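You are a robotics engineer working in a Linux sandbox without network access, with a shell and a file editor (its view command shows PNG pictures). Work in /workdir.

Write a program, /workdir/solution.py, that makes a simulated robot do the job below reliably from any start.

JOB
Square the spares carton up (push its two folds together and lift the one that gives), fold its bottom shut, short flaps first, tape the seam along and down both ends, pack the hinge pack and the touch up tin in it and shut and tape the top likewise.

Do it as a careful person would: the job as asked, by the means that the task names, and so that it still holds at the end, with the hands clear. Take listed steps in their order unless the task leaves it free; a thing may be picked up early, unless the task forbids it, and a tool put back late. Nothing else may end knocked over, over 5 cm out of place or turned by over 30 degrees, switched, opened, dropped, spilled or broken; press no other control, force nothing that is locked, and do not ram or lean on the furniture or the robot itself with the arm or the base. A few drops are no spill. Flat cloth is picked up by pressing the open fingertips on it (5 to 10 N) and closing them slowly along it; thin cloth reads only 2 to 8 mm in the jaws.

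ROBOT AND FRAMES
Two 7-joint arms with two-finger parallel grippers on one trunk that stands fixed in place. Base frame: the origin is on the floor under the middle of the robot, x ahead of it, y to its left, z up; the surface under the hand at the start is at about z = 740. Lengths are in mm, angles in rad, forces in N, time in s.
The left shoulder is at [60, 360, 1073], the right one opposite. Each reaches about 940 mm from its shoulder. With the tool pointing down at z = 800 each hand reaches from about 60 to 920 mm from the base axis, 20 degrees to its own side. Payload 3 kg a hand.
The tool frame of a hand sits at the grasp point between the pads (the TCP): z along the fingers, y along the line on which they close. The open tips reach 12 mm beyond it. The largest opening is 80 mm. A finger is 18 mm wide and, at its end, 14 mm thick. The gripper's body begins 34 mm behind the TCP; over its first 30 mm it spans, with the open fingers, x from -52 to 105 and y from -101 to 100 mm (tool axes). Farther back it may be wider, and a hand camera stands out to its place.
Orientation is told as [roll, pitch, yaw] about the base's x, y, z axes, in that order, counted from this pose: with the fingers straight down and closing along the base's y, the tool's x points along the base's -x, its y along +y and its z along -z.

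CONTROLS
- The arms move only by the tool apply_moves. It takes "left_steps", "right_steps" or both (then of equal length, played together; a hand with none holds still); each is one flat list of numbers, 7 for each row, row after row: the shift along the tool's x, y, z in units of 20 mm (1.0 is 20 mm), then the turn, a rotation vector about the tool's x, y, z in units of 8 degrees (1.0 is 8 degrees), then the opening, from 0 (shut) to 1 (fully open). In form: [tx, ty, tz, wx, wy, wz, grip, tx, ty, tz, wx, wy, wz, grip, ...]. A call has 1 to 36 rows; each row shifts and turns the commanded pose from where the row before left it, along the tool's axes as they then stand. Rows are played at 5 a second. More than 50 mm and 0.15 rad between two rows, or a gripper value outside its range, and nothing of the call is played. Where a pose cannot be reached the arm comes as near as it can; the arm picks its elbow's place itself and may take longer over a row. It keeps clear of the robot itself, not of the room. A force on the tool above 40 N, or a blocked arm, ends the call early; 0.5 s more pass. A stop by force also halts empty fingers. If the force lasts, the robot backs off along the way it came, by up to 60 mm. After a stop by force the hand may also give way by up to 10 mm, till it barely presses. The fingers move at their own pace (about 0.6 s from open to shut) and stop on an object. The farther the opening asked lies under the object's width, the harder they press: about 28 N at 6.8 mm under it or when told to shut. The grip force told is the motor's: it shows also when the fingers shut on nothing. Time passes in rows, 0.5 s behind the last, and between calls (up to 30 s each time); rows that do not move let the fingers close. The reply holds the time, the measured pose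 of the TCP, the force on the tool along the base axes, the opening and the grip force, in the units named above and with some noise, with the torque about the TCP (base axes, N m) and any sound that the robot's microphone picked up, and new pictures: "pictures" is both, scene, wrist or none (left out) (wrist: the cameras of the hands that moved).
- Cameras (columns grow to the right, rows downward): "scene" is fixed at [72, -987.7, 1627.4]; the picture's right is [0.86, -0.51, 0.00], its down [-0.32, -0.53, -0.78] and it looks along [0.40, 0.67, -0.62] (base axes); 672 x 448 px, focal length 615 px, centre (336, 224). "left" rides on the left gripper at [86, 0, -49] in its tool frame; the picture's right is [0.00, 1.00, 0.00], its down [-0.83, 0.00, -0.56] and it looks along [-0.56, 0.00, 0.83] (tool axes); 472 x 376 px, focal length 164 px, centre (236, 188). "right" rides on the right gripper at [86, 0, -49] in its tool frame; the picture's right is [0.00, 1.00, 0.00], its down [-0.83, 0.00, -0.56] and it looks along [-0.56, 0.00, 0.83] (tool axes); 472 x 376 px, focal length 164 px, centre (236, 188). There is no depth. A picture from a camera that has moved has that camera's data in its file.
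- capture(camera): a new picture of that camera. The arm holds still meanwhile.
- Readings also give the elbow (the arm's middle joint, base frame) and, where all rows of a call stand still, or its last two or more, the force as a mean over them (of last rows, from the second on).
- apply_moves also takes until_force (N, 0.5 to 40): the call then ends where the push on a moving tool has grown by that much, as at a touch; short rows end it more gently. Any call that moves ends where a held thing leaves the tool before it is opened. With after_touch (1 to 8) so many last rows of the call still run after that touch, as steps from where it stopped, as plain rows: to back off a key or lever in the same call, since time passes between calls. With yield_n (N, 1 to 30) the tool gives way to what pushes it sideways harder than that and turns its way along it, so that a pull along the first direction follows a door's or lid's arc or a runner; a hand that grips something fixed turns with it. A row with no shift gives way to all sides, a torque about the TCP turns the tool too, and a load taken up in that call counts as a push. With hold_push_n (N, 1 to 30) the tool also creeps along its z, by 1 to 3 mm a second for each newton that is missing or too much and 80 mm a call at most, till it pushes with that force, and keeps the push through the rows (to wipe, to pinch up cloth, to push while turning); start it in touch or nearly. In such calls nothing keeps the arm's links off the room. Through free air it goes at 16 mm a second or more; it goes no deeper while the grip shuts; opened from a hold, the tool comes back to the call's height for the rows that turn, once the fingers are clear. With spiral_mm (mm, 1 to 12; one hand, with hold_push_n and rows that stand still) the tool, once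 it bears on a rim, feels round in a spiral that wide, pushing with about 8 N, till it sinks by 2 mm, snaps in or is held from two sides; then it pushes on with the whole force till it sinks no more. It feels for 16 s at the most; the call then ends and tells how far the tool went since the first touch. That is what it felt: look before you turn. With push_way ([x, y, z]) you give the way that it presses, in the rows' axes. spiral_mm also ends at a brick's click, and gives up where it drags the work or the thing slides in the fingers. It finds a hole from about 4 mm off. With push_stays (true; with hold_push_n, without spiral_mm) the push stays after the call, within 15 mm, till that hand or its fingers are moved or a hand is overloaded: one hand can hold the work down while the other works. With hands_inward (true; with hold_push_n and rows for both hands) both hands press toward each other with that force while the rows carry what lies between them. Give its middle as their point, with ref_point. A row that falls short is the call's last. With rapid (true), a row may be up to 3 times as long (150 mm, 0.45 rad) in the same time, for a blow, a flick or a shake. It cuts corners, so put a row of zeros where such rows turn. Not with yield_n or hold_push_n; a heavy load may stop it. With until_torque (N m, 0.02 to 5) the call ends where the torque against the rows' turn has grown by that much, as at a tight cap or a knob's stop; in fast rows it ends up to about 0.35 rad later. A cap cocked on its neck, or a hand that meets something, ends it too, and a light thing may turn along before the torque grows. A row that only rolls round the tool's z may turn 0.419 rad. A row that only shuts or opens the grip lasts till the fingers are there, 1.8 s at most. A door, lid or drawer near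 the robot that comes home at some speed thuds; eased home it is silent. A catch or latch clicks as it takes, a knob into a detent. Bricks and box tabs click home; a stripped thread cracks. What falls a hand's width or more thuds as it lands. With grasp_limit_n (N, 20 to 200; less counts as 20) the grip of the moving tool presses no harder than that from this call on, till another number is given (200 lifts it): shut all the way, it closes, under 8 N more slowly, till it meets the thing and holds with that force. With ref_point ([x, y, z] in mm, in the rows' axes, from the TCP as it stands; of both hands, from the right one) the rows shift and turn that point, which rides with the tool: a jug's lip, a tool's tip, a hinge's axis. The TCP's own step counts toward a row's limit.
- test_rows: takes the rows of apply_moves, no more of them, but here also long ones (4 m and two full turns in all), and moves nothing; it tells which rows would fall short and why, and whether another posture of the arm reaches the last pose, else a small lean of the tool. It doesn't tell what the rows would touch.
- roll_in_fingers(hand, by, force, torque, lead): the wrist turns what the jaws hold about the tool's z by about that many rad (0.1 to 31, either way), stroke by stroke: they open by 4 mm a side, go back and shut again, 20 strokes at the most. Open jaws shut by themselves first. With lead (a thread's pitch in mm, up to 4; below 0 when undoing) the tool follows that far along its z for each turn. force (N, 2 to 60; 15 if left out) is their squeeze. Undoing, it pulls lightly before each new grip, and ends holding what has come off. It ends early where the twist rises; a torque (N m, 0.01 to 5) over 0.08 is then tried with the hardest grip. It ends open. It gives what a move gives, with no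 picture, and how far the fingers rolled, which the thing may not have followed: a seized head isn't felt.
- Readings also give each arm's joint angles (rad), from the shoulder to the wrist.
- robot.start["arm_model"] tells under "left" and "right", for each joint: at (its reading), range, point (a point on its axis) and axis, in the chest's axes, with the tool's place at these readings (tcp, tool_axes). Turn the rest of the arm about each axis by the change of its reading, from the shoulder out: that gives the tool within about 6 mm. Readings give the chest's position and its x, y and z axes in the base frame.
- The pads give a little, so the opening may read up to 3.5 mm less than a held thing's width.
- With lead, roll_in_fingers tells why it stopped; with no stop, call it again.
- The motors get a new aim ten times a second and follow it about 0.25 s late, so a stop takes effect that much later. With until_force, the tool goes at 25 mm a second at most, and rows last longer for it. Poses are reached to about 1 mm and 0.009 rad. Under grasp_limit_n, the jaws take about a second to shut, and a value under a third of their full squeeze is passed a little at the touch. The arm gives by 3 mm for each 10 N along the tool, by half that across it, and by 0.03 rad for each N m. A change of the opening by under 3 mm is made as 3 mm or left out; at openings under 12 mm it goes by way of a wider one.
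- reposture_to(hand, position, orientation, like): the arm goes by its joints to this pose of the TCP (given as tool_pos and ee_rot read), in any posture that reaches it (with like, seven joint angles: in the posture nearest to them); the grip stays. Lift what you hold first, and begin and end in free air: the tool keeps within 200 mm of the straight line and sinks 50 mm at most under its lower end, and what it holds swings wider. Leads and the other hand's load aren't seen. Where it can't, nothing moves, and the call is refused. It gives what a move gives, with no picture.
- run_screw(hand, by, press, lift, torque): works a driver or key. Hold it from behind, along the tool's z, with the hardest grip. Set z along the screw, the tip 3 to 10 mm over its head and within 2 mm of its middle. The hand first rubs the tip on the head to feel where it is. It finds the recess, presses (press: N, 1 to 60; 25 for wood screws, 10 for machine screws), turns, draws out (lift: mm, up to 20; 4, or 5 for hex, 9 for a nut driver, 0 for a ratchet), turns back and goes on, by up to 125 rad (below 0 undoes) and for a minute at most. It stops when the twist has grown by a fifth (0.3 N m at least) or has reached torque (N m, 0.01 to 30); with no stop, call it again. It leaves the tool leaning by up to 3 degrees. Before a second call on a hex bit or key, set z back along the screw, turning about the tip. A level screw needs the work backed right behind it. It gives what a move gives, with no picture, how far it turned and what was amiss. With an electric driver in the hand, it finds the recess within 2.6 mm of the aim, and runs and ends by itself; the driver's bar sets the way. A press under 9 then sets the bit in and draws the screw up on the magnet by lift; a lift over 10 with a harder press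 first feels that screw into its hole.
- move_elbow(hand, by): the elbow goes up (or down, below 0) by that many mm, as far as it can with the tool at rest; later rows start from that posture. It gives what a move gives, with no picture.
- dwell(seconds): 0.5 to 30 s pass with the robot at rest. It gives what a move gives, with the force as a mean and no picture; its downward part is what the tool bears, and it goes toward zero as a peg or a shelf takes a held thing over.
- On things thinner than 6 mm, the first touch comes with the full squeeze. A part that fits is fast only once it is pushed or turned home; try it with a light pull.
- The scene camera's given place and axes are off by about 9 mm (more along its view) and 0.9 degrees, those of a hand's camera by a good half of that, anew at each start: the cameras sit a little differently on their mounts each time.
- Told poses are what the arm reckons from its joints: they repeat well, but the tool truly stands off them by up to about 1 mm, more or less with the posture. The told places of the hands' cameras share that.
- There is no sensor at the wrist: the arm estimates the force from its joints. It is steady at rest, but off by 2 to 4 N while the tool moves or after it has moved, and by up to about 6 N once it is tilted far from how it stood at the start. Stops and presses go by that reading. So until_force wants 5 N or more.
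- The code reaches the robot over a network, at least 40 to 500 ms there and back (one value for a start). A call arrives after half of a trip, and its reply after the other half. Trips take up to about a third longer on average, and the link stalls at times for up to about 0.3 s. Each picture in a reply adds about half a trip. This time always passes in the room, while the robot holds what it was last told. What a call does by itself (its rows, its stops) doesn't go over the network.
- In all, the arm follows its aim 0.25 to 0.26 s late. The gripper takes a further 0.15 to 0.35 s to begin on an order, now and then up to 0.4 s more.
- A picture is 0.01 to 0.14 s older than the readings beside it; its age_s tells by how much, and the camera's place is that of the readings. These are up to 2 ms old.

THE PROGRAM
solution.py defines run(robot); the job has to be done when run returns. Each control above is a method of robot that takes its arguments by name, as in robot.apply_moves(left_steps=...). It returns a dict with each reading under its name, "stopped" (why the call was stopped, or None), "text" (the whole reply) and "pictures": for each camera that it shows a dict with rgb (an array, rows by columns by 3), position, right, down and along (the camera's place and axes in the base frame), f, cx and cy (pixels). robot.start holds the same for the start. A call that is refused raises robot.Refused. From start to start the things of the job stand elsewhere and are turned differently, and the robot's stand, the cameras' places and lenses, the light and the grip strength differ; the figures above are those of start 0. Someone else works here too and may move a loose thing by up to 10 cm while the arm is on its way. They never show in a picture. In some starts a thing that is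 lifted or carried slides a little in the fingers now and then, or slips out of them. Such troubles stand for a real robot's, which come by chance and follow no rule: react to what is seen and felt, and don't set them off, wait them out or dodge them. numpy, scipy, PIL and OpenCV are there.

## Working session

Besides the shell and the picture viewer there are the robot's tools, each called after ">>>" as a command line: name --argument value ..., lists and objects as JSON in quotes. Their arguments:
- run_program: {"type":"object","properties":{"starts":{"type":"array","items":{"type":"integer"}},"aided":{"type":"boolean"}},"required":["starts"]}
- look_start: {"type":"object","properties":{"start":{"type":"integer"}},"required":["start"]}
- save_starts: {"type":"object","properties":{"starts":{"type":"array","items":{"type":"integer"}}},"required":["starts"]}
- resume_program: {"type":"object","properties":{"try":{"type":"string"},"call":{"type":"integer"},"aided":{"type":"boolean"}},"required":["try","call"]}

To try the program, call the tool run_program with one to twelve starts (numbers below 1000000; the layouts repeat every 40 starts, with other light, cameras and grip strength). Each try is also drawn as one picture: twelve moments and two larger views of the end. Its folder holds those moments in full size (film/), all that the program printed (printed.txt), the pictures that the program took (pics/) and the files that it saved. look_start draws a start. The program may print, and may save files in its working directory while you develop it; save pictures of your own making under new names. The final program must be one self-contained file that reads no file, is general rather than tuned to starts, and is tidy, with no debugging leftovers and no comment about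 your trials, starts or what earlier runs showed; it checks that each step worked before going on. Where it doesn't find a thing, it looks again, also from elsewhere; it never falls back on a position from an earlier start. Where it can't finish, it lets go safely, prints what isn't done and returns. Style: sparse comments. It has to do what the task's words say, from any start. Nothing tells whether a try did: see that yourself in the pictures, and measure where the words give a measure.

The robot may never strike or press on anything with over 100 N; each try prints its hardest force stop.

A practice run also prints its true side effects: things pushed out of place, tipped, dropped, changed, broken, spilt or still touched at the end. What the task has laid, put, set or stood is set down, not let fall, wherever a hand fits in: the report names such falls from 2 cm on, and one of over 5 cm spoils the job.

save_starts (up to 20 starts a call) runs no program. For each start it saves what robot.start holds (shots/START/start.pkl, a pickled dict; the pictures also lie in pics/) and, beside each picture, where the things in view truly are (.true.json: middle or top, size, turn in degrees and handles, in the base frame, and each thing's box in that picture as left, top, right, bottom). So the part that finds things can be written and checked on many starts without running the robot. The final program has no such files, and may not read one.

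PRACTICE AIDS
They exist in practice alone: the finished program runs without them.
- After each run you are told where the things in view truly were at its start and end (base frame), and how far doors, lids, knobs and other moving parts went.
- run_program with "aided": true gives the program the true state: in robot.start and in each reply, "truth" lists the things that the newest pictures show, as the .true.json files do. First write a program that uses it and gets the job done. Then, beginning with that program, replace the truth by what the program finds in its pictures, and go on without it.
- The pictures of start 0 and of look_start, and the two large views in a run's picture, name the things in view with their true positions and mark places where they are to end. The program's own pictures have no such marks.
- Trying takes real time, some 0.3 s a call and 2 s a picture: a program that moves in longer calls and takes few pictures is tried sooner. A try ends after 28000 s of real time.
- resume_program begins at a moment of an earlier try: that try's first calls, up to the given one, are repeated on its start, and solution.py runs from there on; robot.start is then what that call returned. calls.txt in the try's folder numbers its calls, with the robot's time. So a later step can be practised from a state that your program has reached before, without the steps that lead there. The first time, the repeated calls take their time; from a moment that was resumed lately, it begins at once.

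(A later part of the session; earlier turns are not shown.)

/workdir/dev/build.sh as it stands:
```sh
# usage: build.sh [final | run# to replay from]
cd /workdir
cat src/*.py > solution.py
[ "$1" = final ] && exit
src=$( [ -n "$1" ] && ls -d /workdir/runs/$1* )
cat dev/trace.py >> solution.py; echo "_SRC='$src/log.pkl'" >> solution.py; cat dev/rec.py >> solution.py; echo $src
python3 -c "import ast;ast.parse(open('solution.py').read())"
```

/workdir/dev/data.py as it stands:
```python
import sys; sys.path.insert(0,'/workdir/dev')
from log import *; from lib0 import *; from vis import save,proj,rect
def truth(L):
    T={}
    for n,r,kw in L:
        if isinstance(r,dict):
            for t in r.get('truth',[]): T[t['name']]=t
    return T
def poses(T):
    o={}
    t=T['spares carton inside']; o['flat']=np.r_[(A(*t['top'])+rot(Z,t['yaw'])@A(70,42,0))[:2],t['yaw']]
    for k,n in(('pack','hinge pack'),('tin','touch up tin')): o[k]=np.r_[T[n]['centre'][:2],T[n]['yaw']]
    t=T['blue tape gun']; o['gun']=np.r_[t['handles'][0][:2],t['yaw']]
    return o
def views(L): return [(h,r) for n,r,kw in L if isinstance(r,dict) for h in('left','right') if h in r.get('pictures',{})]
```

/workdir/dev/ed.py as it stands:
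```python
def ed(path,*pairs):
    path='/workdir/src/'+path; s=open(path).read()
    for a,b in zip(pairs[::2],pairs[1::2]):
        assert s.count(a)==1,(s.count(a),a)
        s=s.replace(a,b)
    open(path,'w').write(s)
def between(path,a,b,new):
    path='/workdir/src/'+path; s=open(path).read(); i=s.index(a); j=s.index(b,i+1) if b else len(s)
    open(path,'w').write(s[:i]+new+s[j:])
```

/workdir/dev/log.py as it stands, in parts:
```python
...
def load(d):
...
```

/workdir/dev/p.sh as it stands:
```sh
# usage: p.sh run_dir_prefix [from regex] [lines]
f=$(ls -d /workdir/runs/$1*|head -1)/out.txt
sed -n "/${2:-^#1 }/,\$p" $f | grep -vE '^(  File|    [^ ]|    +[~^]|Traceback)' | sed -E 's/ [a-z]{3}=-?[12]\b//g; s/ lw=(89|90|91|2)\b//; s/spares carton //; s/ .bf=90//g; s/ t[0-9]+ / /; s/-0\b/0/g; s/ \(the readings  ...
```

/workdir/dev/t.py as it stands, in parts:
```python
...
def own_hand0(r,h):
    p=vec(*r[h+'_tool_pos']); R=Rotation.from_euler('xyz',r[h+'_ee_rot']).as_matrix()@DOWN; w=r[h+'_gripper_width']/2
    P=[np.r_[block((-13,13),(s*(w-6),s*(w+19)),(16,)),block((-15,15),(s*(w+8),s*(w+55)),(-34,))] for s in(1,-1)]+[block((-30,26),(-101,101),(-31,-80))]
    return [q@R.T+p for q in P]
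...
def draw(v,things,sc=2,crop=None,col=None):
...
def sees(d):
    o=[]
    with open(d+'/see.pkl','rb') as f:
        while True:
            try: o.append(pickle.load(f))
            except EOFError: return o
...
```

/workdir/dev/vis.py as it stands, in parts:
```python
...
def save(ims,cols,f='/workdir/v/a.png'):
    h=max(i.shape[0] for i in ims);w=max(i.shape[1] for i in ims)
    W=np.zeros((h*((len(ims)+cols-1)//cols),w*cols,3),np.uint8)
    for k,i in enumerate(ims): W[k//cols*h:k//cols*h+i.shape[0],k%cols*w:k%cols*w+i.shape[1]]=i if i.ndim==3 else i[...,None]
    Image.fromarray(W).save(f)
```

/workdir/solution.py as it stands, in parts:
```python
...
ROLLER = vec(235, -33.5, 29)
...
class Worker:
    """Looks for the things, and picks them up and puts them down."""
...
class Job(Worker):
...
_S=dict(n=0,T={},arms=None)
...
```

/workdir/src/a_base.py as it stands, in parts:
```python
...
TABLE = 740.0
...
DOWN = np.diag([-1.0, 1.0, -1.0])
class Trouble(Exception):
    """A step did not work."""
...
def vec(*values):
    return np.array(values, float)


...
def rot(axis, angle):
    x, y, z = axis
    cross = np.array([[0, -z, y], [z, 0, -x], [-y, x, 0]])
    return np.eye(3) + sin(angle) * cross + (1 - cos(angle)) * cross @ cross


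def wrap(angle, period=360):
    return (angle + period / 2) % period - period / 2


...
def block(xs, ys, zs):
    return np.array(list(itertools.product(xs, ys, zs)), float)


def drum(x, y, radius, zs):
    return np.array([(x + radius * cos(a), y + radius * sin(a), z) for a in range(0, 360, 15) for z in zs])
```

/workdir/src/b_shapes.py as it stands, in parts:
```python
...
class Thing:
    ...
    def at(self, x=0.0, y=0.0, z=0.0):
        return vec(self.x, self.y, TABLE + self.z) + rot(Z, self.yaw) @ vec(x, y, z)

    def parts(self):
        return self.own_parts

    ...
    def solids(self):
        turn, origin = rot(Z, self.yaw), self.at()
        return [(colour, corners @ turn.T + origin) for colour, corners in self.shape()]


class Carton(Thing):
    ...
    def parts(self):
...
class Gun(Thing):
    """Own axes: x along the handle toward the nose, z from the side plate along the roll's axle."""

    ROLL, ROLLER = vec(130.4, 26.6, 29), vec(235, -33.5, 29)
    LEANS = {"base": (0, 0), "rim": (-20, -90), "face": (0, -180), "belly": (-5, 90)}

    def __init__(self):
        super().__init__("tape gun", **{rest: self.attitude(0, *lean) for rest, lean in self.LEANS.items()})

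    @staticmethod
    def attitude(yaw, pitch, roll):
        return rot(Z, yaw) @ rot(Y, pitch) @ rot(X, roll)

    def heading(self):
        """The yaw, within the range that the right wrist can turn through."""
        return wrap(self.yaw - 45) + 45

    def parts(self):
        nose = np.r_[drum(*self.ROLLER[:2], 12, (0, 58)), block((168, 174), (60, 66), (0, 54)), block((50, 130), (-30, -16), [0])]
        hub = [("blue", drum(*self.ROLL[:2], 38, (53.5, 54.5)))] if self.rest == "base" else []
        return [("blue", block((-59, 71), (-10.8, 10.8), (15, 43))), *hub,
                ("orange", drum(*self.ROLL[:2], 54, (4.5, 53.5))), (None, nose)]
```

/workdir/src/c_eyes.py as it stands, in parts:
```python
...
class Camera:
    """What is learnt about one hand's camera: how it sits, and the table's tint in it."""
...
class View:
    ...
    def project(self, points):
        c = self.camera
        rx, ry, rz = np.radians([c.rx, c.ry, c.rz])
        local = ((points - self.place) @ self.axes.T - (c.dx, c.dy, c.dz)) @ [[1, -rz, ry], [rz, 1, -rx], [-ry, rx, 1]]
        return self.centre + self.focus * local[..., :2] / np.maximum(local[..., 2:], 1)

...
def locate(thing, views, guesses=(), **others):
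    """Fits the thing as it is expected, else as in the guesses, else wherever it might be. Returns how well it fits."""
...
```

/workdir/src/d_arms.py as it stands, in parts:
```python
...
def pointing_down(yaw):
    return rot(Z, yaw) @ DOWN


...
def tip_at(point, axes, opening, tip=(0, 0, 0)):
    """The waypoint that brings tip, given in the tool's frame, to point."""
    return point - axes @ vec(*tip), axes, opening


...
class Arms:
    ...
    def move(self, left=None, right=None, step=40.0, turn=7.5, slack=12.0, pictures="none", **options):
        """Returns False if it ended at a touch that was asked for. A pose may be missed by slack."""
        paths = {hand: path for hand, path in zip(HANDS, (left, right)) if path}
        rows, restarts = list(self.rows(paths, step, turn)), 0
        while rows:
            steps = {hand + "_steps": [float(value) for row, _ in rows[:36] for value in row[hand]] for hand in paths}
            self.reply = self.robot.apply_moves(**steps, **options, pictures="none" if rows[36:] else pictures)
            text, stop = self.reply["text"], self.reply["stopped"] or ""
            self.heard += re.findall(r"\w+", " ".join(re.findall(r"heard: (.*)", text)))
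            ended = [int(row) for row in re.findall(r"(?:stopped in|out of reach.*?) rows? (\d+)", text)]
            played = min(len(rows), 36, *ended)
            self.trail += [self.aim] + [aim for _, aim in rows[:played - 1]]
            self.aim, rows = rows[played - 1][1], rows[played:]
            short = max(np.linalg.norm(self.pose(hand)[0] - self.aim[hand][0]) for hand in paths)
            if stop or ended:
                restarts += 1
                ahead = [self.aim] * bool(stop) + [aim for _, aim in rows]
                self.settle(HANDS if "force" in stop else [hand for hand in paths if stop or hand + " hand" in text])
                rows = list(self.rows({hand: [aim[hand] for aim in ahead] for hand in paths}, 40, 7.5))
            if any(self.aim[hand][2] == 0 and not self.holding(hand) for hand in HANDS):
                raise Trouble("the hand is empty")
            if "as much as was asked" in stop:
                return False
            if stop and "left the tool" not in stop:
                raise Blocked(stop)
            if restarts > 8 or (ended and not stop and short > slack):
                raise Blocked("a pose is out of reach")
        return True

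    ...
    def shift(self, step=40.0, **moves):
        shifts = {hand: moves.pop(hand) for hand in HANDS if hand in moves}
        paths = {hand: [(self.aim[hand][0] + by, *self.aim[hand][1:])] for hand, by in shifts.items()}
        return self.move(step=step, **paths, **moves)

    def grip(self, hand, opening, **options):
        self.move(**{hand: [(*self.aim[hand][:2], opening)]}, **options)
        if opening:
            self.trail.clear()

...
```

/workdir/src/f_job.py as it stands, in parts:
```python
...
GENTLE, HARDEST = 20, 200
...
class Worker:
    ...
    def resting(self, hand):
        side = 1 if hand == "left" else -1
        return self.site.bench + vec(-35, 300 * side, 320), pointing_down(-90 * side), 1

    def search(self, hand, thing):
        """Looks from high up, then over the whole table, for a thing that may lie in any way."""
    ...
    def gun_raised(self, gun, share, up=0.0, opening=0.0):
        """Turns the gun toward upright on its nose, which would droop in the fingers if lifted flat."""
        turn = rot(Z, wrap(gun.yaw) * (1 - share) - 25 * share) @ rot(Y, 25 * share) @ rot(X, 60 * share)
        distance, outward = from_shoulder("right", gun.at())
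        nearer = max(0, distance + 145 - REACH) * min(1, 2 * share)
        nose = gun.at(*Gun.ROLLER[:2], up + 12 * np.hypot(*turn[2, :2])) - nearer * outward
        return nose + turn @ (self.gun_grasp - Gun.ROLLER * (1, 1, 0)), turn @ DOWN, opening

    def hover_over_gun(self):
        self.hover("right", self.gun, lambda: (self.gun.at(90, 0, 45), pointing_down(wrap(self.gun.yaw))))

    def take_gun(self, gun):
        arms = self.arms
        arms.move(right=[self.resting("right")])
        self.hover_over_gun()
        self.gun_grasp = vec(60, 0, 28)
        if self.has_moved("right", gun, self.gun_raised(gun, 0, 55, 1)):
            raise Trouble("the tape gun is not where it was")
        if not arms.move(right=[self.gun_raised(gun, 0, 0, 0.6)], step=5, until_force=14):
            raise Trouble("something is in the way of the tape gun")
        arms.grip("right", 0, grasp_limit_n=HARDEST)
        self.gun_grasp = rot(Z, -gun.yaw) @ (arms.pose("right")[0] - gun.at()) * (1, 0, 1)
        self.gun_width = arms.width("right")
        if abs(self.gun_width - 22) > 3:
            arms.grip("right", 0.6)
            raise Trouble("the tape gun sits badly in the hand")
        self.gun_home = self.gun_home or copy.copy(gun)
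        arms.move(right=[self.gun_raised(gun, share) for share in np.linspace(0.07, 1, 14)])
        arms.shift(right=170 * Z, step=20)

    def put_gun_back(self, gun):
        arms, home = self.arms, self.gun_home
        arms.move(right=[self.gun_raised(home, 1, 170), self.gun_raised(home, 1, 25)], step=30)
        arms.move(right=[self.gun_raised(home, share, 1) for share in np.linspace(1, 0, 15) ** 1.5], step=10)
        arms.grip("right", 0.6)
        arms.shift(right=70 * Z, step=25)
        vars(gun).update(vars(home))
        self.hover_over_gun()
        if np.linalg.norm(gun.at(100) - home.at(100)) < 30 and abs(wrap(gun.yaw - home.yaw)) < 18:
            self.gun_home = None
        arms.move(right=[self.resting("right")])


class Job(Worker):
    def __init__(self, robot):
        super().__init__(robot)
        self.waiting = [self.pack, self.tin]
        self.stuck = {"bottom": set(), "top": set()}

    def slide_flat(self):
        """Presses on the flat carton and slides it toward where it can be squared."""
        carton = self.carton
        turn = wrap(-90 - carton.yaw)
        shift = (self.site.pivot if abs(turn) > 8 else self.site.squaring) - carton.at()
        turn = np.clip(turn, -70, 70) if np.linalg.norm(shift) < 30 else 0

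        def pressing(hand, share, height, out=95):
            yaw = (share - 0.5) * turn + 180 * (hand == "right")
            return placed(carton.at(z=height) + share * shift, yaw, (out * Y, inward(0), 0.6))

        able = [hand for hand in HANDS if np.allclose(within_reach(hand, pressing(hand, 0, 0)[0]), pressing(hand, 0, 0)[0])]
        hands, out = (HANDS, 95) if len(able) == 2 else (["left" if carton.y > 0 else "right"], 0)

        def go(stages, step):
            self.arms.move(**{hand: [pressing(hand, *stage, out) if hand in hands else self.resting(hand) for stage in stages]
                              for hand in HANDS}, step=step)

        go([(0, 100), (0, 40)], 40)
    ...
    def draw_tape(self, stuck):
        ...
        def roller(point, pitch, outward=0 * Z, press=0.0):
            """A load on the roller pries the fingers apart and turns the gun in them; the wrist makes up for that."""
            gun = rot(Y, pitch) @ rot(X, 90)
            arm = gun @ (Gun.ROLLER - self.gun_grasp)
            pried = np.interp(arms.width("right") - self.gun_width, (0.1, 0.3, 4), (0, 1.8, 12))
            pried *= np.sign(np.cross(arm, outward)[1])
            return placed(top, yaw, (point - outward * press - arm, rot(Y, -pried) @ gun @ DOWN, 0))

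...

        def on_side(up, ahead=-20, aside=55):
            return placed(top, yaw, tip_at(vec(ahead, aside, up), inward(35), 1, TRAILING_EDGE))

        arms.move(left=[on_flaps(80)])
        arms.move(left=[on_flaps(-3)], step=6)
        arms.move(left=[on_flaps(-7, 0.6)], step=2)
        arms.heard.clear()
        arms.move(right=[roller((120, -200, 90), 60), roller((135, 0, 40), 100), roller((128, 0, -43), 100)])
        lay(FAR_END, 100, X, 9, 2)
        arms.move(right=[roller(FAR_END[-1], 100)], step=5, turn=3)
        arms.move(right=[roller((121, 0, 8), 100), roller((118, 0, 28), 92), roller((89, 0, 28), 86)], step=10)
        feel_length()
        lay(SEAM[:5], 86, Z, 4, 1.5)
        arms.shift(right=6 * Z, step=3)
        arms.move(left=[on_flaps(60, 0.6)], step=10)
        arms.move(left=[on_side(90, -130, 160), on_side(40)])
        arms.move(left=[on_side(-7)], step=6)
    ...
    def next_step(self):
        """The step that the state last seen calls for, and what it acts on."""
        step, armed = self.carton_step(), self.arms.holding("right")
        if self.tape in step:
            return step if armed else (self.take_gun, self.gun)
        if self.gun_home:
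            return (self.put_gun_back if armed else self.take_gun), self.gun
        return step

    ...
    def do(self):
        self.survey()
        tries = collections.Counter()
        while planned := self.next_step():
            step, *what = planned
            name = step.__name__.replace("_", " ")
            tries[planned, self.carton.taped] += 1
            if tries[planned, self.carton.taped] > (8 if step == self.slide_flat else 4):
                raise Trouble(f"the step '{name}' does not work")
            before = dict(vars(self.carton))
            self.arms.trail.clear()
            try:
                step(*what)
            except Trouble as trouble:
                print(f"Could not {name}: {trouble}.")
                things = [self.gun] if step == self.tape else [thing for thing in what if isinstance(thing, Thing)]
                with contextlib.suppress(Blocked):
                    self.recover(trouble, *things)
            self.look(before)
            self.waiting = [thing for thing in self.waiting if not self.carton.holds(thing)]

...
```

View /workdir/v/a.png

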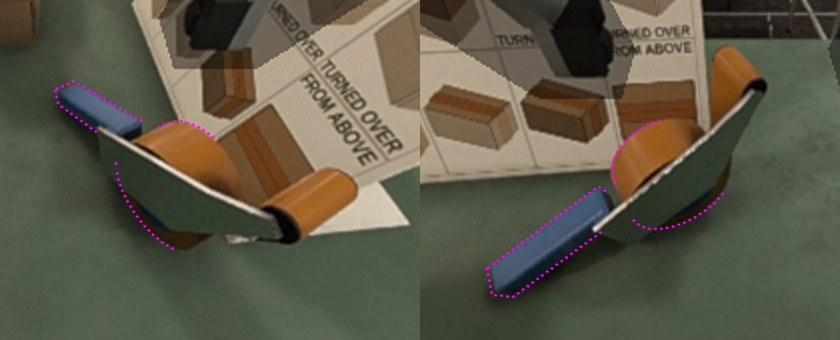

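```bash
cd /workdir; cat dev/rec.py; python3 - <<'E'
exec(open('/workdir/dev/t.py').read())
from scipy.optimize import least_squares
d='/workdir/runs/053_start30'; L=load(d); S=sees(d); cv=[s for s in S if s['n']==128][0]['cams'][0]
g=Gun(); g.rest='rim'; g.x,g.y,g.yaw=725.37,-288.06,-59.12
R=rot(Z,g.yaw)@g.rests['rim']; o=g.solids()[0][1][0]-R@g.parts()[0][1][0]
for n,pts in ((127,[(98,128),(103,172),(160,226),(215,238),(270,238),(280,210),(180,185)]),(128,[(175,232),(207,245),(270,215),(310,170),(345,90),(265,160)])):
    c=Camera(); vars(c).update(cv); r=L[n][1]; v=View(c,r['pictures']['right'],own_hand0(r,'right'))
    P=v.project(np.concatenate([c for _,c in g.solids()])); c=(P.min(0)+P.max(0))/2
    print([least_squares(lambda q:v.project(o+R@vec(*q,0))-(c-(vec(*p)-(210,170))/2),[100,0]).x.round().tolist() for p in pts])
E
```

```text
class _Rec:
    """Development only: logs replies, and replays them up to the moment of a resume."""
    def __init__(s,robot,src):
        import pickle,zlib
        s._r=robot; s.Refused=robot.Refused; s._q=[]; s.start=robot.start; s._f=open('log.pkl','wb')
        if robot.start['clock']>0 and src!='/log.pkl':
            L=[]
            with open(src,'rb') as f:
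                while True:
                    try: L.append(pickle.load(f))
                    except EOFError: break
            k=min((abs(e[1].get('clock',-9)-robot.start['clock']),i) for i,e in enumerate(L) if isinstance(e[1],dict))
            print('REPLAY',k,len(L))
            s.start=L[0][1]; s._q=L[1:k[1]+1]
        pickle.dump(('start',s.start,{}),s._f)
    def __getattr__(s,name):
        import pickle
        def f(**kw):
            if s._q:
                n,r,kw0=s._q.pop(0)
                assert n==name,(n,name)
                kw=kw0
                if not s._q: print('REPLAY DONE')
            else:
                try: r=getattr(s._r,name)(**kw)
                except s.Refused as e: r=str(e)
            pickle.dump((name,r,kw),s._f); s._f.flush()
            if isinstance(r,str): raise s.Refused(r)
            return r
        return f
_run=run
def run(robot):
    import sys,traceback
    out=sys.stdout; sys.stdout=open('out.txt','w',buffering=1)
    try: _run(_Rec(robot,_SRC))
    except Exception: traceback.print_exc(file=sys.stdout); print('CRASH',file=out)
    finally: sys.stdout=out
[[59.0, -17.0], [58.0, 42.0], [145.0, 49.0], [200.0, 9.0], [233.0, -26.0], [233.0, -50.0], [165.0, -18.0]]
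[[54.0, -15.0], [54.0, 33.0], [118.0, 60.0], [180.0, 34.0], [239.0, -33.0], [153.0, -22.0]]
```

```bash
cd /workdir; python3 - <<'E'
exec(open('dev/ed.py').read())
ed('b_shapes.py',""""belly": (-5, 90)}
""",""""belly": (-7, 90)}
    TIPPED = {"rim": (-12, -48), "face": (25, -92), "belly": (5, 48)}
""","(-30, -16), [0])","(-24, -16), [0])",
"""        hub = [("blue", drum(*self.ROLL[:2], 38, (53.5, 54.5)))] if self.rest == "base" else []
""","""        hub = "blue", drum(*self.ROLL[:2], 38, (53.5, 54.5))
        plate = None, np.r_[block([53], (-18, 42), [0]), block((130, 175), [58], [0]), drum(*self.ROLLER[:2], 12, [0])]
""","(15, 43))), *hub,","(15, 43))), hub if self.rest == \"base\" else plate,")
ed('f_job.py',"""rot(Z, wrap(gun.yaw) * (1 - share) - 25 * share) @ rot(Y, 25 * share) @ rot(X, 60 * share)""",
"""Gun.attitude(gun.heading() * (1 - share) - 25 * share, 25 * share, 60 * share)""",
"pointing_down(wrap(self.gun.yaw))","pointing_down(self.gun.heading())",
"""        arms.move(right=[self.resting("right")])
        self.hover_over_gun()
        self.gun_grasp""","""        arms.move(right=[(self.resting("right")[0], pointing_down(45), 1)])
        self.hover_over_gun()
        self.gun_grasp""",
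"""        arms.shift(right=170 * Z, step=20)
""","""        arms.move(right=[self.gun_raised(gun, 1, 25), self.gun_carried(gun)], step=15)
""",
"[self.gun_raised(home, 1, 170), self.gun_raised(home, 1, 25)], step=30)","[self.gun_carried(home), self.gun_raised(home, 1, 25)], step=25)",
"""    def hover_over_gun(self):""","""    def gun_carried(self, gun):
        point, axes, opening = self.gun_raised(gun, 1, 30)
        return vec(self.site.bench[0], *point[1:]), axes, opening

    def hover_over_gun(self):""",
"""        arms.move(right=[roller((120, -200, 90), 60), roller((135, 0, 40), 100), roller((128, 0, -43), 100)])
""","""        arms.move(right=[roller((115, -190, TABLE + 45 - top[2]), 40), roller((120, -130, 40), 60),
                         roller((135, 0, 40), 100), roller((128, 0, -43), 100)], step=30)
""",
"""            self.gun_home = None
        arms.move(right=[self.resting("right")])
""","""            self.gun_home = None
        arms.move(right=[self.resting("right")])

    def turn_gun_over(self, gun):
        \"\"\"Drags a fallen gun back to its place and rolls it a quarter turn toward its side plate.\"\"\"
        arms, home = self.arms, self.gun_home or gun
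        corners = np.concatenate([corners for _, corners in gun.parts()]) - Gun.ROLL
        start = vec(*gun.at(*gun.rests[gun.rest] @ Gun.ROLL)[:2], gun.heading(), *Gun.LEANS[gun.rest])
        finish = vec(*home.at(130, 55)[:2], home.heading(), *Gun.TIPPED[gun.rest])

        def handle(dragged, rolled, back=0, opening=0):
            x, y, *angles = start + (finish - start) * (dragged, dragged, dragged, rolled, rolled)
            turn = Gun.attitude(*angles)
            point = vec(x, y, TABLE - min(corners @ turn[2])) + turn @ (vec(30, 0, 29) - Gun.ROLL)
            return tip_at(point, turn @ rot(X, -start[4]) @ DOWN, opening, back * Z)

        arms.move(right=[(self.resting("right")[0], pointing_down(45), 1), handle(0, 0, 200, 0.7), handle(0, 0, 50, 0.7)])
        if not arms.move(right=[handle(0, 0, 0, 0.7)], step=5, until_force=14):
            raise Trouble("something is in the way of the tape gun")
        arms.grip("right", 0, grasp_limit_n=HARDEST)
        shares = np.linspace(0, 1, 16)
        arms.move(right=[handle(share, 0, 2) for share in shares] + [handle(1, share) for share in shares], step=15)
        arms.grip("right", 1)
        arms.move(right=[handle(1, 1, 60, 1)], step=8)
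        arms.shift(right=170 * Z)
        gun.x, gun.y = finish[:2]
        self.search("right", gun)
""",
"""        if self.tape in step:
            return step if armed else (self.take_gun, self.gun)
        if self.gun_home:
            return (self.put_gun_back if armed else self.take_gun), self.gun
""","""        fetch = self.take_gun if self.gun.rest == "base" else self.turn_gun_over
        if self.tape in step:
            return step if armed else (fetch, self.gun)
        if self.gun_home:
            return (self.put_gun_back if armed else fetch), self.gun
""","self.slide_flat else 4)","self.slide_flat else 5)")
E
N=6 python3 dev/mock.py 053_start30 053_start17; grep -h -A1 'put_in:116[0-9]' runs/053*/out.txt | grep SEE | cut -c8-80; sh dev/build.sh 053_start30
```

```text
053_start30 284 {'views': 709, 'pick': 717, 'set_aside': 705, 'turn_seam_ahead': 712, 'put_in': 701} The carton is packed, and shut and taped at both ends.
053_start17 270 {'views': 711, 'pick': 713, 'set_aside': 707, 'tip_up': 701, 'drag': 703} The carton is packed, and shut and taped at both ends.
375 The carton is packed, and shut and taped at both ends.
28 Stopped, as the hinge pack was not found. Still to do: square the cart
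372 The carton is packed, and shut and taped at both ends.
104 Stopped, as stopped in row 2 (left hand): the force on the tool passed
299 The carton is packed, and shut and taped at both ends.
20 Stopped, as stopped in row 4 (left hand): the force on the tool passed
hinge pack q0.57 [575.9 -33.8 -91.4] {} err [ 1.9  2.2 -1.4]
touch up tin q0.71 [674.2 -34.6  92.2] {} err [ -0.8   0.4 -14.8]
hinge pack q0.79 [542.2 -38.5 -89.3] {} err [-0.8 -0.5 -0.3]
touch up tin q0.69 [637.  -34.5  87.8] {} err [ -0.    0.5 -27.2]
hinge pack q0.78 [585.  -34.7 -92. ] {} err [ 1.   0.3 -1. ]
touch up tin q0.69 [679.5 -34.2  96.3] {} err [  0.5   1.8 -26.7]
hinge pack q0.80 [542.6 -37.  -89.8] {} err [-0.4  0.   0.2]
touch up tin q0.75 [639.8 -35.5  90.9] {} err [ 0.8  0.5 -8.1]
hinge pack q0.75 [545.8 -14.  -89.3] {} err [-1.2 -0.  -0.3]
touch up tin q0.67 [640.7 -12.9  94.3] {} err [ -0.3  -0.9 -13.7]
hinge pack q0.46 [579.9 -34.9 -89.5] {} err [ 0.9  4.1 -0.5]
touch up tin q0.62 [676.1 -35.1   0.7] {} err [ 1.1  0.9 44.7]
hinge pack q0.69 [544.2 -36.9 -87.8] {} err [-1.8  1.1  1.2]
touch up tin q0.56 [642.5 -34.3  91.4] {} err [-0.5  0.7 25.4]
/workdir/runs/053_start30
```

```bash
cd /workdir; cat > dev/hook_face.py <<'E'

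_tgo=Worker.turn_gun_over; _k=[0]
def turn_gun_over(self,gun):
    _k[0]+=1; Gun.TIPPED['rim']=(-12,-132) if _k[0]==1 else (-12,-48); print('TURN OVER',gun.rest)
    _tgo(self,gun); print('NOW',gun.rest,_S['T'].get('blue tape gun'))
Worker.turn_gun_over=turn_gun_over
def lay_on_end(self): raise RuntimeError('enough')
Job.lay_on_end=lay_on_end
E
cat dev/hook_face.py >> solution.py
```

```text
(no output)
```

>>> resume_program --try "053_start30" --call 124 --aided true

```text
start 30: the program ran to its end; ended at 534 s after 77 calls; force stops 0; side effects: none; picture: runs/054_start30/film.png
truly, at the start (base frame, mm): spares carton middle [579.0, -120.0, 742.0], turned -72.0 degrees; hinge pack middle [742.0, 22.0, 760.0], turned 31.0 degrees; spares carton inside top [539.0, -134.0, 813.0], turned -72.0 degrees; touch up tin middle [856.0, 69.0, 769.0], turned -145.0 degrees; spares carton back bottom flap middle [543.0, -279.0, 751.0], turned to 0.0 degrees (shut 90.0, open 0.0); spares carton right bottom flap middle [556.0, -307.0, 744.0], turned to -0.0 degrees (shut 90.0, open 0.0); circuit breaker middle [635.0, 325.0, 778.0], turned -90.0 degrees; spares carton back wall middle [623.0, -253.0, 751.0], turned to 178.0 degrees (shut 90.0, open 0.0); spares carton right wall middle [632.0, -282.0, 744.0], turned to 2.0 degrees (shut 90.0, open 0.0); circuit breaker middle [635.0, 375.0, 778.0], turned -90.0 degrees; spares carton front bottom flap middle [499.0, -147.0, 742.0], turned to 0.0 degrees (shut 90.0, open 0.0); spares carton left bottom flap middle [494.0, -117.0, 748.0], turned to 0.0 degrees (shut 90.0, open 0.0); thumb screw middle [535.0, 410.0, 758.0], turned -90.0 degrees; spares carton back top flap middle [702.0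, -227.0, 751.0], turned to 0.0 degrees (shut 90.0, open 0.0); spares carton left wall middle [569.0, -92.0, 748.0], turned to 2.0 degrees (shut 90.0, open 0.0); spares carton right top flap middle [708.0, -257.0, 744.0], turned to -0.0 degrees (shut 90.0, open 0.0)
truly, at the end (base frame, mm): spares carton middle [573.0, -102.0, 859.0], turned -3.0 degrees; hinge pack middle [540.0, 275.0, 760.0], turned 90.0 degrees; touch up tin middle [809.0, 214.0, 769.0], turned 150.0 degrees; spares carton front bottom flap middle [574.0, -75.0, 931.0], turned to 47.7 degrees (shut 90.0, open 0.0); spares carton back bottom flap middle [580.0, 15.0, 931.0], turned to 47.8 degrees (shut 90.0, open 0.0); spares carton left bottom flap middle [511.0, -26.0, 905.0], turned to 86.5 degrees (shut 90.0, open 0.0); spares carton right bottom flap middle [643.0, -34.0, 905.0], turned to 86.5 degrees (shut 90.0, open 0.0); spares carton back wall middle [581.0, 42.0, 859.0], turned to 90.1 degrees (shut 90.0, open 0.0); spares carton left wall middle [475.0, -24.0, 859.0], turned to 89.9 degrees (shut 90.0, open 0.0); spares carton right wall middle [679.0, -36.0, 859.0], turned to 89.9 degrees (shut 90.0, open 0.0); spares carton front top flap middle [573.0, -101.0, 775.0], turned to 1.2 degrees (shut 90.0, open 0.0); spares carton back top flap middle [581.0, 41.0, 775.0], turned to 0.3 degrees (shut 90.0, open 0.0); spares carton left top flap middle [475.0, -24.0, 779.0], turned to 0.3 degrees (shut 90.0, open 0.0); spares carton right top flap middle [679.0, -36.0, 779.0], turned to 0.0 degrees (shut 90.0, open 0.0); circuit breaker middle [635.0, 325.0, 778.0], turned -90.0 degrees; circuit breaker middle [635.0, 375.0, 778.0], turned -90.0 degrees
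truly, parts that move: spares carton back bottom flap turns from 90 (shut) to 0 (open) degrees: 0 at the start, -0.3 to 90.3 on the way, 47.8 at the end; spares carton right bottom flap turns from 90 (shut) to 0 (open) degrees: -0 at the start, -0.1 to 93.9 on the way, 86.5 at the end; spares carton back wall turns from 90 (shut) to 0 (open) degrees: 178 at the start, 76.2 to 178 on the way, 90.1 at the end; spares carton right wall turns from 90 (shut) to 0 (open) degrees: 2 at the start, 2 to 103.8 on the way, 89.9 at the end; spares carton front bottom flap turns from 90 (shut) to 0 (open) degrees: 0 at the start, 0 to 90.3 on the way, 47.7 at the end; spares carton left bottom flap turns from 90 (shut) to 0 (open) degrees: 0 at the start, 0 to 93.8 on the way, 86.5 at the end; spares carton back top flap turns from 90 (shut) to 0 (open) degrees: 0 at the start, -1 to 0.6 on the way, 0.3 at the end; spares carton left wall turns from 90 (shut) to 0 (open) degrees: 2 at the start, 2 to 103.8 on the way, 89.9 at the end
```

```bash
cd /workdir; sh dev/p.sh 054 'REPLAY DONE' 90 | grep -v 'see_carton\|SEE q\| lay:' | sed -E 's/ (lw|lbf|rbf|bbf|fbf)=[0-9]+//g' | cut -c1-200 | head -70
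```

```text
REPLAY DONE
#124 draw_tape:1131 R[713 -444 1081] F[-5 -1 2] w0.0 heard: thud | stopped in row 4 (right hand): the held thing left the tool; the commanded pose is now the measured one
Could not tape: the hand is empty.
#125 back_off:580 L[490 -26 1048] F[1 0 0] R[713 -444 1081] F[-5 -1 2] 
#126 search:761 L[560 265 1068] F[-1 1 1] R[560 -335 1060] F[0 3 0] 
#127 search:762 R[713 -444 1010] F[0 1 2] 
#128 search:762 R[713 -444 1010] F[0 2 1] 
   SEE tape gun q0.77 [ 725.1 -287.6  -59.3] {} err [-27.9 -18.6   0.7]
TURN OVER rim
#130 turn_gun_over:882 R[757 -281 832] F[2 2 1] 
#131 turn_gun_over:883 R[765 -295 784] F[0 2 1] 
#132 turn_gun_over:885 R[765 -295 784] F[1 3 0] w34.1 in[31 0 2] p-10 d10 
#133 turn_gun_over:887 R[656 -555 791] F[0 3 2] w34.8 in[32 0 8] p-10 d7 
#134 turn_gun_over:887 R[656 -542 794] F[3 2 -2] w34.1 in[32 0 9] p-10 d4 
#135 turn_gun_over:888 R[656 -541 794] F[3 2 -2] 
#136 turn_gun_over:889 R[640 -503 838] F[3 3 -2] 
#137 turn_gun_over:890 R[640 -505 1008] F[3 2 -2] 
#138 search:761 L[560 264 1060] F[-1 1 3] R[561 -335 1059] F[0 2 1] 
#139 search:762 R[759 -545 1009] F[-1 0 0] 
#140 search:762 R[759 -545 1010] F[1 1 2] 
   SEE tape gun q0.50 [ 627.6 -553.6   33.5] {} err [ 0.6 -1.6  0.5]
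NOW face {'name': 'blue tape gun', 'centre': [714.0, -515.0, 767.0], 'size': [307.0, 125.0, 58.0], 'yaw': 33.0, 'tilt': 175, 'foot_top_z': [726.0, 809.0], 'handles': [[627.0, -552.0, 761.0]]}
TURN OVER face
#142 turn_gun_over:882 R[652 -537 817] F[0 2 1] 
#143 turn_gun_over:883 R[653 -537 768] F[-1 2 1] 
#144 turn_gun_over:885 R[653 -536 768] F[-2 3 2] w22.1 in[34 0 7] p-21 d-4 
#145 turn_gun_over:887 R[672 -551 858] F[-7 -2 2] w22.1 in[34 0 7] p-21 d-4 right hand out of reach: row 31 (row 31: the arm is stretched; short by 6.0 mm and 0.105 rad)
#146 turn_gun_over:887 R[673 -551 858] F[-7 -2 2] w22.1 in[33 0 7] p-21 d-4 right hand out of reach: row 1 (row 1: the arm is stretched; short by 5.0 mm and 0.087 rad)
#147 turn_gun_over:887 R[672 -552 858] F[-6 -3 4] w22.1 in[33 0 7] p-21 d-4 right hand out of reach: row 1 (row 1: the arm is stretched; short by 5.0 mm and 0.052 rad)
#148 turn_gun_over:887 R[672 -553 859] F[-5 -2 5] w22.1 in[33 0 7] p-21 d-4 right hand out of reach: row 1 (row 1: the arm is stretched; short by 5.0 mm and 0.035 rad)
#149 turn_gun_over:887 R[671 -552 859] F[-5 -2 5] w22.1 in[34 0 8] p-21 d-5 right hand out of reach: row 1 (row 1: the arm is stretched; short by 9.0 mm and 0.105 rad)
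#150 turn_gun_over:888 R[671 -552 859] F[-6 -2 2] 
#151 turn_gun_over:889 R[671 -552 859] F[-6 -1 2] right hand out of reach: row 1 (row 1: the arm is stretched; short by 7.0 mm and 0.017 rad)
#152 turn_gun_over:889 R[671 -553 859] F[-6 -2 3] right hand out of reach: row 1 (row 1: the arm is stretched; short by 14.0 mm and 0.017 rad)
Could not turn gun over: a pose is out of reach.
#153 retrace:570 L[576 94 1075] F[-1 3 1] R[671 -552 859] F[-7 -3 3] 
#154 back_off:580 L[576 94 1075] F[-1 3 1] R[671 -553 859] F[-6 -2 2] right hand out of reach: row 5 (row 5: the arm is stretched; short by 14.0 mm and 0.0 rad)
#155 back_off:580 L[576 94 1075] F[0 3 1] R[671 -554 859] F[-7 -3 2] right hand out of reach: row 1 (row 1: the arm is stretched; short by 27.0 mm and 0.0 rad)
#156 back_off:580 L[576 94 1075] F[0 3 1] R[671 -555 859] F[-6 -3 2] right hand out of reach: row 1 (row 1: the arm is stretched; short by 20.0 mm and 0.0 rad)
#157 back_off:580 L[576 94 1075] F[0 3 1] R[670 -556 859] F[-7 -2 2] right hand out of reach: row 1 (row 1: the arm is stretched; short by 20.0 mm and 0.0 rad)
#158 back_off:580 L[576 94 1075] F[0 3 1] R[670 -557 859] F[-7 -2 2] right hand out of reach: row 1 (row 1: the arm is stretched; short by 19.0 mm and 0.0 rad)
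#159 back_off:580 L[576 94 1075] F[0 3 1] R[670 -558 859] F[-7 -2 2] right hand out of reach: row 1 (row 1: the arm is stretched; short by 19.0 mm and 0.0 rad)
#160 back_off:580 L[576 94 1075] F[0 3 1] R[669 -558 859] F[-6 -2 2] right hand out of reach: row 1 (row 1: the arm is stretched; short by 39.0 mm and 0.017 rad)
#161 back_off:580 L[576 94 1075] F[0 3 1] R[669 -560 859] F[-6 -2 3] right hand out of reach: row 1 (row 1: the arm is stretched; short by 26.0 mm and 0.0 rad)
#162 back_off:580 L[576 94 1075] F[0 3 1] R[668 -561 859] F[-7 -2 2] right hand out of reach: row 1 (row 1: the arm is stretched; short by 26.0 mm and 0.0 rad)
TURN OVER face
#164 turn_gun_over:882 R[652 -538 819] F[0 2 2] 
#165 turn_gun_over:883 R[652 -538 768] F[-1 2 2] 
#166 turn_gun_over:885 R[652 -538 769] F[-1 2 2] w0.0 
Could not turn gun over: the hand is empty.
#167 back_off:580 L[576 94 1076] F[1 0 1] R[652 -538 1029] F[-2 2 2] 
#168 search:761 L[559 264 1060] F[0 0 1] R[560 -335 1060] F[0 2 2] 
#169 search:762 R[651 -538 1010] F[0 2 1] 
#170 search:762 R[651 -538 1010] F[0 3 2] 
   SEE tape gun q0.69 [ 614.  -356.3  -15.5] {} err [-4.  -9.3  2.5]
TURN OVER face
#172 turn_gun_over:882 R[642 -364 819] F[0 3 1] 
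#173 turn_gun_over:883 R[643 -364 769] F[-1 2 3] 
#174 turn_gun_over:885 R[643 -363 769] F[-1 3 3] w22.1 in[32 0 6] p-21 d-3 
#175 turn_gun_over:887 R[674 -550 858] F[-6 -1 3] w22.1 in[32 0 6] p-21 d-3 right hand out of reach: row 31 (row 31: the arm is stretched; short by 4.0 mm and 0.087 rad)
#176 turn_gun_over:887 R[675 -551 858] F[-5 -2 3] w22.1 in[32 0 7] p-21 d-3 right hand out of reach: row 1 (row 1: the arm is stretched; short by 4.0 mm and 0.07 rad)
#177 turn_gun_over:887 R[673 -552 858] F[-6 -2 7] w22.1 in[32 0 6] p-21 d-3 right hand out of reach: row 1 (row 1: the arm is stretched; short by 5.0 mm and 0.07 rad)
#178 turn_gun_over:887 R[673 -551 859] F[-8 -3 6] w22.1 in[32 0 7] p-21 d-3 right hand out of reach: row 1 (row 1: the arm is stretched; short by 5.0 mm and 0.035 rad)
#179 turn_gun_over:887 R[673 -552 859] F[-7 -3 6] w22.1 in[32 0 6] p-21 d-3 right hand out of reach: row 1 (row 1: the arm is stretched; short by 9.0 mm and 0.105 rad)
#180 turn_gun_over:888 R[673 -552 859] F[-8 -3 4] 
#181 turn_gun_over:889 R[673 -552 859] F[-8 -3 4] right hand out of reach: row 1 (row 1: the arm is stretched; short by 7.0 mm and 0.017 rad)
#182 turn_gun_over:889 R[672 -553 859] F[-8 -3 3] right hand out of reach: row 1 (row 1: the arm is stretched; short by 14.0 mm and 0.017 rad)
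Could not turn gun over: a pose is out of reach.
#183 retrace:570 L[575 95 1076] F[-1 2 1] R[673 -551 859] F[-7 -3 4] 
#184 back_off:580 L[575 95 1076] F[-1 2 1] R[672 -552 859] F[-6 -3 2] right hand out of reach: row 5 (row 5: the arm is stretched; short by 15.0 mm and 0.0 rad)
```

```bash
cd /workdir; python3 - <<'E'
exec(open('dev/ed.py').read())
ed('b_shapes.py','"face": (0, -180)','"face": (-4, -180)')
ed('f_job.py',"[:2], home.heading(), *Gun.TIPPED","[:2], -30, *Gun.TIPPED")
ed('d_arms.py',"""                restarts += 1
                ahead = [self.aim] * bool(stop) + [aim for _, aim in rows]
""","""                ahead = [aim for _, aim in rows]
                ahead = [self.aim] + ahead if stop else ahead[restarts:] or ahead[-1:]
                restarts += 1
""")
exec(open('/workdir/dev/t.py').read())
d='/workdir/runs/054_start30'; L=load(d); S=sees(d); cv=[s for s in S if s['n']==128][0]['cams'][0]
def vw(n):
    c=Camera(); vars(c).update(cv); r=L[n][1]; return View(c,r['pictures']['right'],own_hand0(r,'right'))
ims=[]
for ns in ((139,140),(169,170)):
    g=Gun(); g.x,g.y=713,-443; t=time.time(); V=[vw(n) for n in ns]
    print(ns,round(locate(g,V,[{'rest':r} for r in g.rests]),2),g.rest,vec(g.x,g.y,g.yaw),round(time.time()-t,1),[(t['handles'],t['yaw'],t['tilt']) for t in L[ns[1]][1]['truth'] if 'gun' in t['name']])
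    ims+=[draw(v,[g],2,crop=(400,280)) for v in V]
save(ims,2)
E
```

```text
(139, 140) 0.67 face [ 625.2  -555.59   34.13] 4.9 [([[627.0, -552.0, 761.0]], 33.0, 175)]
(169, 170) 0.85 face [ 614.99 -348.71  -18.72] 5.0 [([[618.0, -347.0, 761.0]], -18.0, 176)]
```

View /workdir/v/a.png

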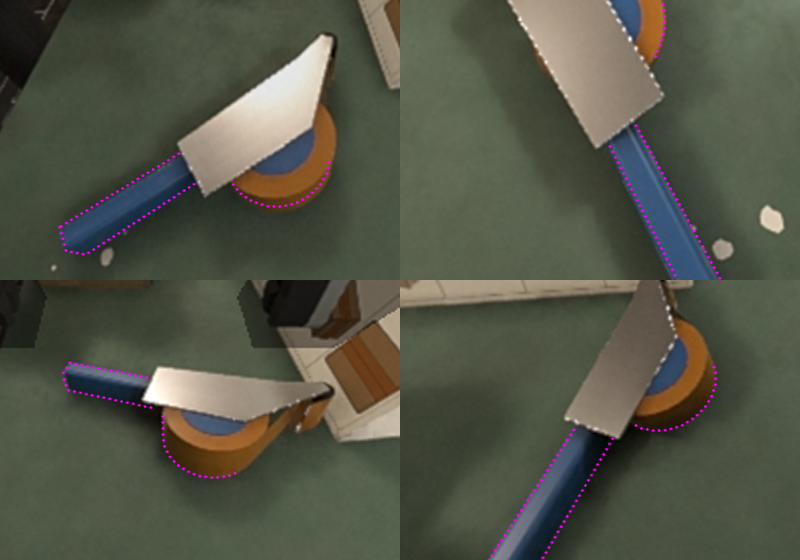

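```bash
cd /workdir; python3 - <<'E'
exec(open('dev/ed.py').read())
ed('b_shapes.py',"np.r_[block([53], (-18, 42), [0]), block((130, 175), [58], [0]), drum(*self.ROLLER[:2], 12, [0])]","np.r_[block((53, 175), (-18, 40), [0]), drum(*self.ROLLER[:2], 12, [0])]")
E
N=2 python3 dev/mock.py 053_start30; sh dev/build.sh 053_start30; cat dev/hook_face.py >> solution.py
```

```text
053_start30 284 {'views': 709, 'pick': 717, 'set_aside': 705, 'turn_seam_ahead': 712, 'put_in': 701} The carton is packed, and shut and taped at both ends.
375 The carton is packed, and shut and taped at both ends.
28 Stopped, as the touch up tin was not found. Still to do: square the ca
/workdir/runs/053_start30
```

>>> resume_program --try "053_start30" --call 124 --aided true

```text
start 30: the program ran to its end; ended at 340 s after 11 calls; force stops 0; side effects: spares carton back bottom is still touched; spares carton front bottom is still touched; picture: runs/055_start30/film.png
truly, at the start (base frame, mm): spares carton middle [579.0, -120.0, 742.0], turned -72.0 degrees; hinge pack middle [742.0, 22.0, 760.0], turned 31.0 degrees; spares carton inside top [539.0, -134.0, 813.0], turned -72.0 degrees; touch up tin middle [856.0, 69.0, 769.0], turned -145.0 degrees; spares carton back bottom flap middle [543.0, -279.0, 751.0], turned to 0.0 degrees (shut 90.0, open 0.0); spares carton right bottom flap middle [556.0, -307.0, 744.0], turned to -0.0 degrees (shut 90.0, open 0.0); circuit breaker middle [635.0, 325.0, 778.0], turned -90.0 degrees; spares carton back wall middle [623.0, -253.0, 751.0], turned to 178.0 degrees (shut 90.0, open 0.0); spares carton right wall middle [632.0, -282.0, 744.0], turned to 2.0 degrees (shut 90.0, open 0.0); circuit breaker middle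 [635.0, 375.0, 778.0], turned -90.0 degrees; spares carton front bottom flap middle [499.0, -147.0, 742.0], turned to 0.0 degrees (shut 90.0, open 0.0); spares carton left bottom flap middle [494.0, -117.0, 748.0], turned to 0.0 degrees (shut 90.0, open 0.0); thumb screw middle [535.0, 410.0, 758.0], turned -90.0 degrees; spares carton back top flap middle [702.0, -227.0, 751.0], turned to 0.0 degrees (shut 90.0, open 0.0); spares carton left wall middle [569.0, -92.0, 748.0], turned to 2.0 degrees (shut 90.0, open 0.0); spares carton right top flap middle [708.0, -257.0, 744.0], turned to -0.0 degrees (shut 90.0, open 0.0)
truly, at the end (base frame, mm): spares carton middle [572.0, -20.0, 859.0], turned -31.0 degrees; hinge pack middle [540.0, 275.0, 760.0], turned 90.0 degrees; spares carton inside top [608.0, 42.0, 901.0], turned -31.0 degrees; touch up tin middle [809.0, 214.0, 769.0], turned 150.0 degrees; spares carton left bottom flap middle [553.0, 74.0, 904.0], turned to 89.4 degrees (shut 90.0, open 0.0); spares carton back bottom flap middle [633.0, 77.0, 927.0], turned to 55.6 degrees (shut 90.0, open 0.0); spares carton front bottom flap middle [590.0, 11.0, 911.0], turned to 83.4 degrees (shut 90.0, open 0.0); spares carton left wall middle [523.0, 93.0, 859.0], turned to 88.2 degrees (shut 90.0, open 0.0); spares carton back wall middle [648.0, 102.0, 859.0], turned to 91.8 degrees (shut 90.0, open 0.0); spares carton right bottom flap middle [668.0, 8.0, 904.0], turned to 89.0 degrees (shut 90.0, open 0.0); spares carton left top flap middle [523.0, 93.0, 779.0], turned to 0.3 degrees (shut 90.0, open 0.0); spares carton right wall middle [698.0, -11.0, 859.0], turned to 88.2 degrees (shut 90.0, open 0.0); spares carton front top flap middle [571.0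, -21.0, 775.0], turned to -1.5 degrees (shut 90.0, open 0.0); spares carton right top flap middle [697.0, -10.0, 779.0], turned to 1.3 degrees (shut 90.0, open 0.0); circuit breaker middle [635.0, 325.0, 778.0], turned -90.0 degrees; blue tape gun middle [851.0, 125.0, 769.0], turned -151.0 degrees
truly, parts that move: spares carton back bottom flap turns from 90 (shut) to 0 (open) degrees: 0 at the start, 0 to 90.3 on the way, 55.6 at the end; spares carton right bottom flap turns from 90 (shut) to 0 (open) degrees: -0 at the start, -0 to 90 on the way, 89 at the end; spares carton back wall turns from 90 (shut) to 0 (open) degrees: 178 at the start, 90.2 to 178 on the way, 91.8 at the end; spares carton right wall turns from 90 (shut) to 0 (open) degrees: 2 at the start, 2 to 88.6 on the way, 88.2 at the end; spares carton front bottom flap turns from 90 (shut) to 0 (open) degrees: 0 at the start, 0 to 90.3 on the way, 83.4 at the end; spares carton left bottom flap turns from 90 (shut) to 0 (open) degrees: 0 at the start, 0 to 90 on the way, 89.4 at the end; spares carton back top flap turns from 90 (shut) to 0 (open) degrees: 0 at the start, -0.4 to 13.8 on the way, 13.8 at the end; spares carton left wall turns from 90 (shut) to 0 (open) degrees: 2 at the start, 2 to 89.8 on the way, 88.2 at the end
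```

```bash
cd /workdir; sh dev/p.sh 055 'NOW' 120 | grep -v 'see_carton\|SEE q\| lay:\|search' | sed -E 's/ (lw|lbf|rbf|bbf|fbf)=[0-9]+//g; s/.name.*size[^y]*//' | cut -c1-150 | head -50
```

```text
(no output)
```

```bash
cd /workdir; grep -n 'REPLAY' runs/055_start30/out.txt runs/054_start30/out.txt; tail -22 runs/055_start30/out.txt | cut -c1-200; grep -n '^#124' runs/053_start30/out.txt | cut -c1-200; sed -n 122,127p runs/055_start30/calls.txt | cut -c1-200
```

```text
runs/055_start30/out.txt:1:REPLAY (1.1000000000000227, 125) 135
runs/055_start30/out.txt:158:REPLAY DONE
runs/054_start30/out.txt:1:REPLAY (0.0, 124) 135
runs/054_start30/out.txt:156:REPLAY DONE
#119 take_gun:856 t304 R[746 -564 1032] F[-5 -0 -2] w22.1 bbf=40 fbf=40 lbf=86 lw=90 rbf=86 in[60 -0 -1] p-0 d-1 
#120 see_carton:749 t305 L[594 97 1079] F[1 1 -0] bbf=40 fbf=40 lbf=86 lw=90 rbf=86 in[59 0 -1] p-0 d-0 
   SEE spares carton q0.96 [594.  -26.9  -0.3] {'corner': 90, 'bottom_short': 93, 'bottom_long': 39, 'long_skew': 1} err [-1.   0.1 -0.3]
#121 draw_tape:1128 t308 L[521 -26 1002] F[1 1 1] bbf=40 fbf=40 lbf=86 lw=90 rbf=86 in[59 0 -1] p-0 d-0 
#122 draw_tape:1129 t312 L[520 -26 927] F[1 0 18] bbf=85 fbf=85 lbf=89 lw=90 rbf=89 in[59 0 -1] p0 d-1 
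#123 draw_tape:1130 t313 L[520 -27 924] F[-2 2 19] w50.2 bbf=90 fbf=90 ftf=2 lbf=90 lw=90 rbf=90 in[59 0 -0] p0 d-1 
#124 draw_tape:1132 t315 R[713 -444 1081] F[-5 -1 2] w0.0 bbf=86 fbf=86 ftf=1 lbf=89 lw=90 rbf=89 heard: thud | stopped in row 4 (right hand): the held thing left the tool; the commanded pose is now t
Could not tape: the hand is empty.
REPLAY DONE
#125 back_off:581 t319 L[490 -26 1048] F[1 0 1] R[713 -444 1082] F[-5 -1 2] bbf=48 fbf=48 ftf=1 lbf=87 lw=90 rbf=87 
#126 search:762 t329 L[544 74 927] F[-1 -3 9] R[761 1 1074] F[-7 -4 2] bbf=64 btf=14 fbf=90 ftf=-2 lbf=90 lw=89 rbf=90 right hand out of reach, approached as far as the arm can: row 7 (row 7: the arm 
#127 see_carton:749 t330 L[548 76 928] F[-1 -1 9] R[760 1 1074] F[-8 -3 2] bbf=64 fbf=89 lbf=90 lw=89 rbf=90 right hand out of reach, approached as far as the arm can: row 1 (row 1: the arm is stretch
#128 see_carton:749 t331 L[550 77 929] F[-4 -0 7] R[760 -0 1074] F[-8 -3 2] bbf=63 fbf=89 lbf=90 lw=88 rbf=90 right hand out of reach, approached as far as the arm can: row 1 (row 1: the arm is stretc
#129 see_carton:749 t332 L[552 78 929] F[-2 1 8] R[757 -2 1073] F[-7 -4 2] bbf=62 fbf=88 lbf=90 lw=88 rbf=90 right hand out of reach, approached as far as the arm can: row 1 (row 1: the arm is stretch
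#130 see_carton:749 t334 L[554 78 930] F[-3 2 8] R[755 -3 1072] F[-7 -2 2] bbf=61 fbf=87 lbf=90 lw=88 rbf=89 right hand out of reach, approached as far as the arm can: row 1 (row 1: the arm is stretch
#131 see_carton:749 t335 L[556 79 931] F[-2 -0 6] R[753 -4 1071] F[-7 -3 1] bbf=59 fbf=86 lbf=90 lw=88 rbf=89 right hand out of reach, approached as far as the arm can: row 1 (row 1: the arm is stretc
#132 see_carton:749 t336 L[558 79 931] F[-3 -1 5] R[753 -5 1072] F[-8 -4 3] bbf=58 fbf=86 lbf=90 lw=88 rbf=89 right hand out of reach, approached as far as the arm can: row 1 (row 1: the arm is stretc
#133 see_carton:749 t336 L[560 80 932] F[-3 -0 3] R[752 -6 1072] F[-7 -5 2] bbf=57 fbf=85 lbf=90 lw=88 rbf=89 right hand out of reach, approached as far as the arm can: row 1 (row 1: the arm is stretc
#134 see_carton:749 t338 L[562 81 932] F[-2 -0 6] R[750 -7 1072] F[-7 -4 2] bbf=57 fbf=85 lbf=90 lw=88 rbf=89 right hand out of reach, approached as far as the arm can: row 1 (row 1: the arm is stretc
#135 see_carton:749 t338 L[564 81 933] F[-0 0 4] R[748 -7 1072] F[-7 -4 2] bbf=56 fbf=84 lbf=89 lw=88 rbf=89 right hand out of reach, approached as far as the arm can: row 1 (row 1: the arm is stretch
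#136 back_off:581 t340 L[564 82 933] F[-1 -0 3] R[748 -8 1072] F[-7 -4 3] bbf=56 fbf=83 lbf=89 lw=88 rbf=89 
Stopped, as a pose is out of reach. Still to do: shut and tape the bottom, pack the hinge pack, pack the touch up tin, shut and tape the top, put the tape gun back.
155:#124 draw_tape:1085 t315 R[713 -444 1081] F[-5 -1 2] w0.0 bbf=86 fbf=86 ftf=1 lbf=89 lw=90 rbf=89 heard: thud | stopped in row 4 (right hand): the held thing left the tool; the commanded pose is n
122 311.6 s apply_moves
123 313.1 s apply_moves
124 317.7 s apply_moves
125 329.3 s apply_moves
126 330.3 s apply_moves
127 331.2 s apply_moves
```

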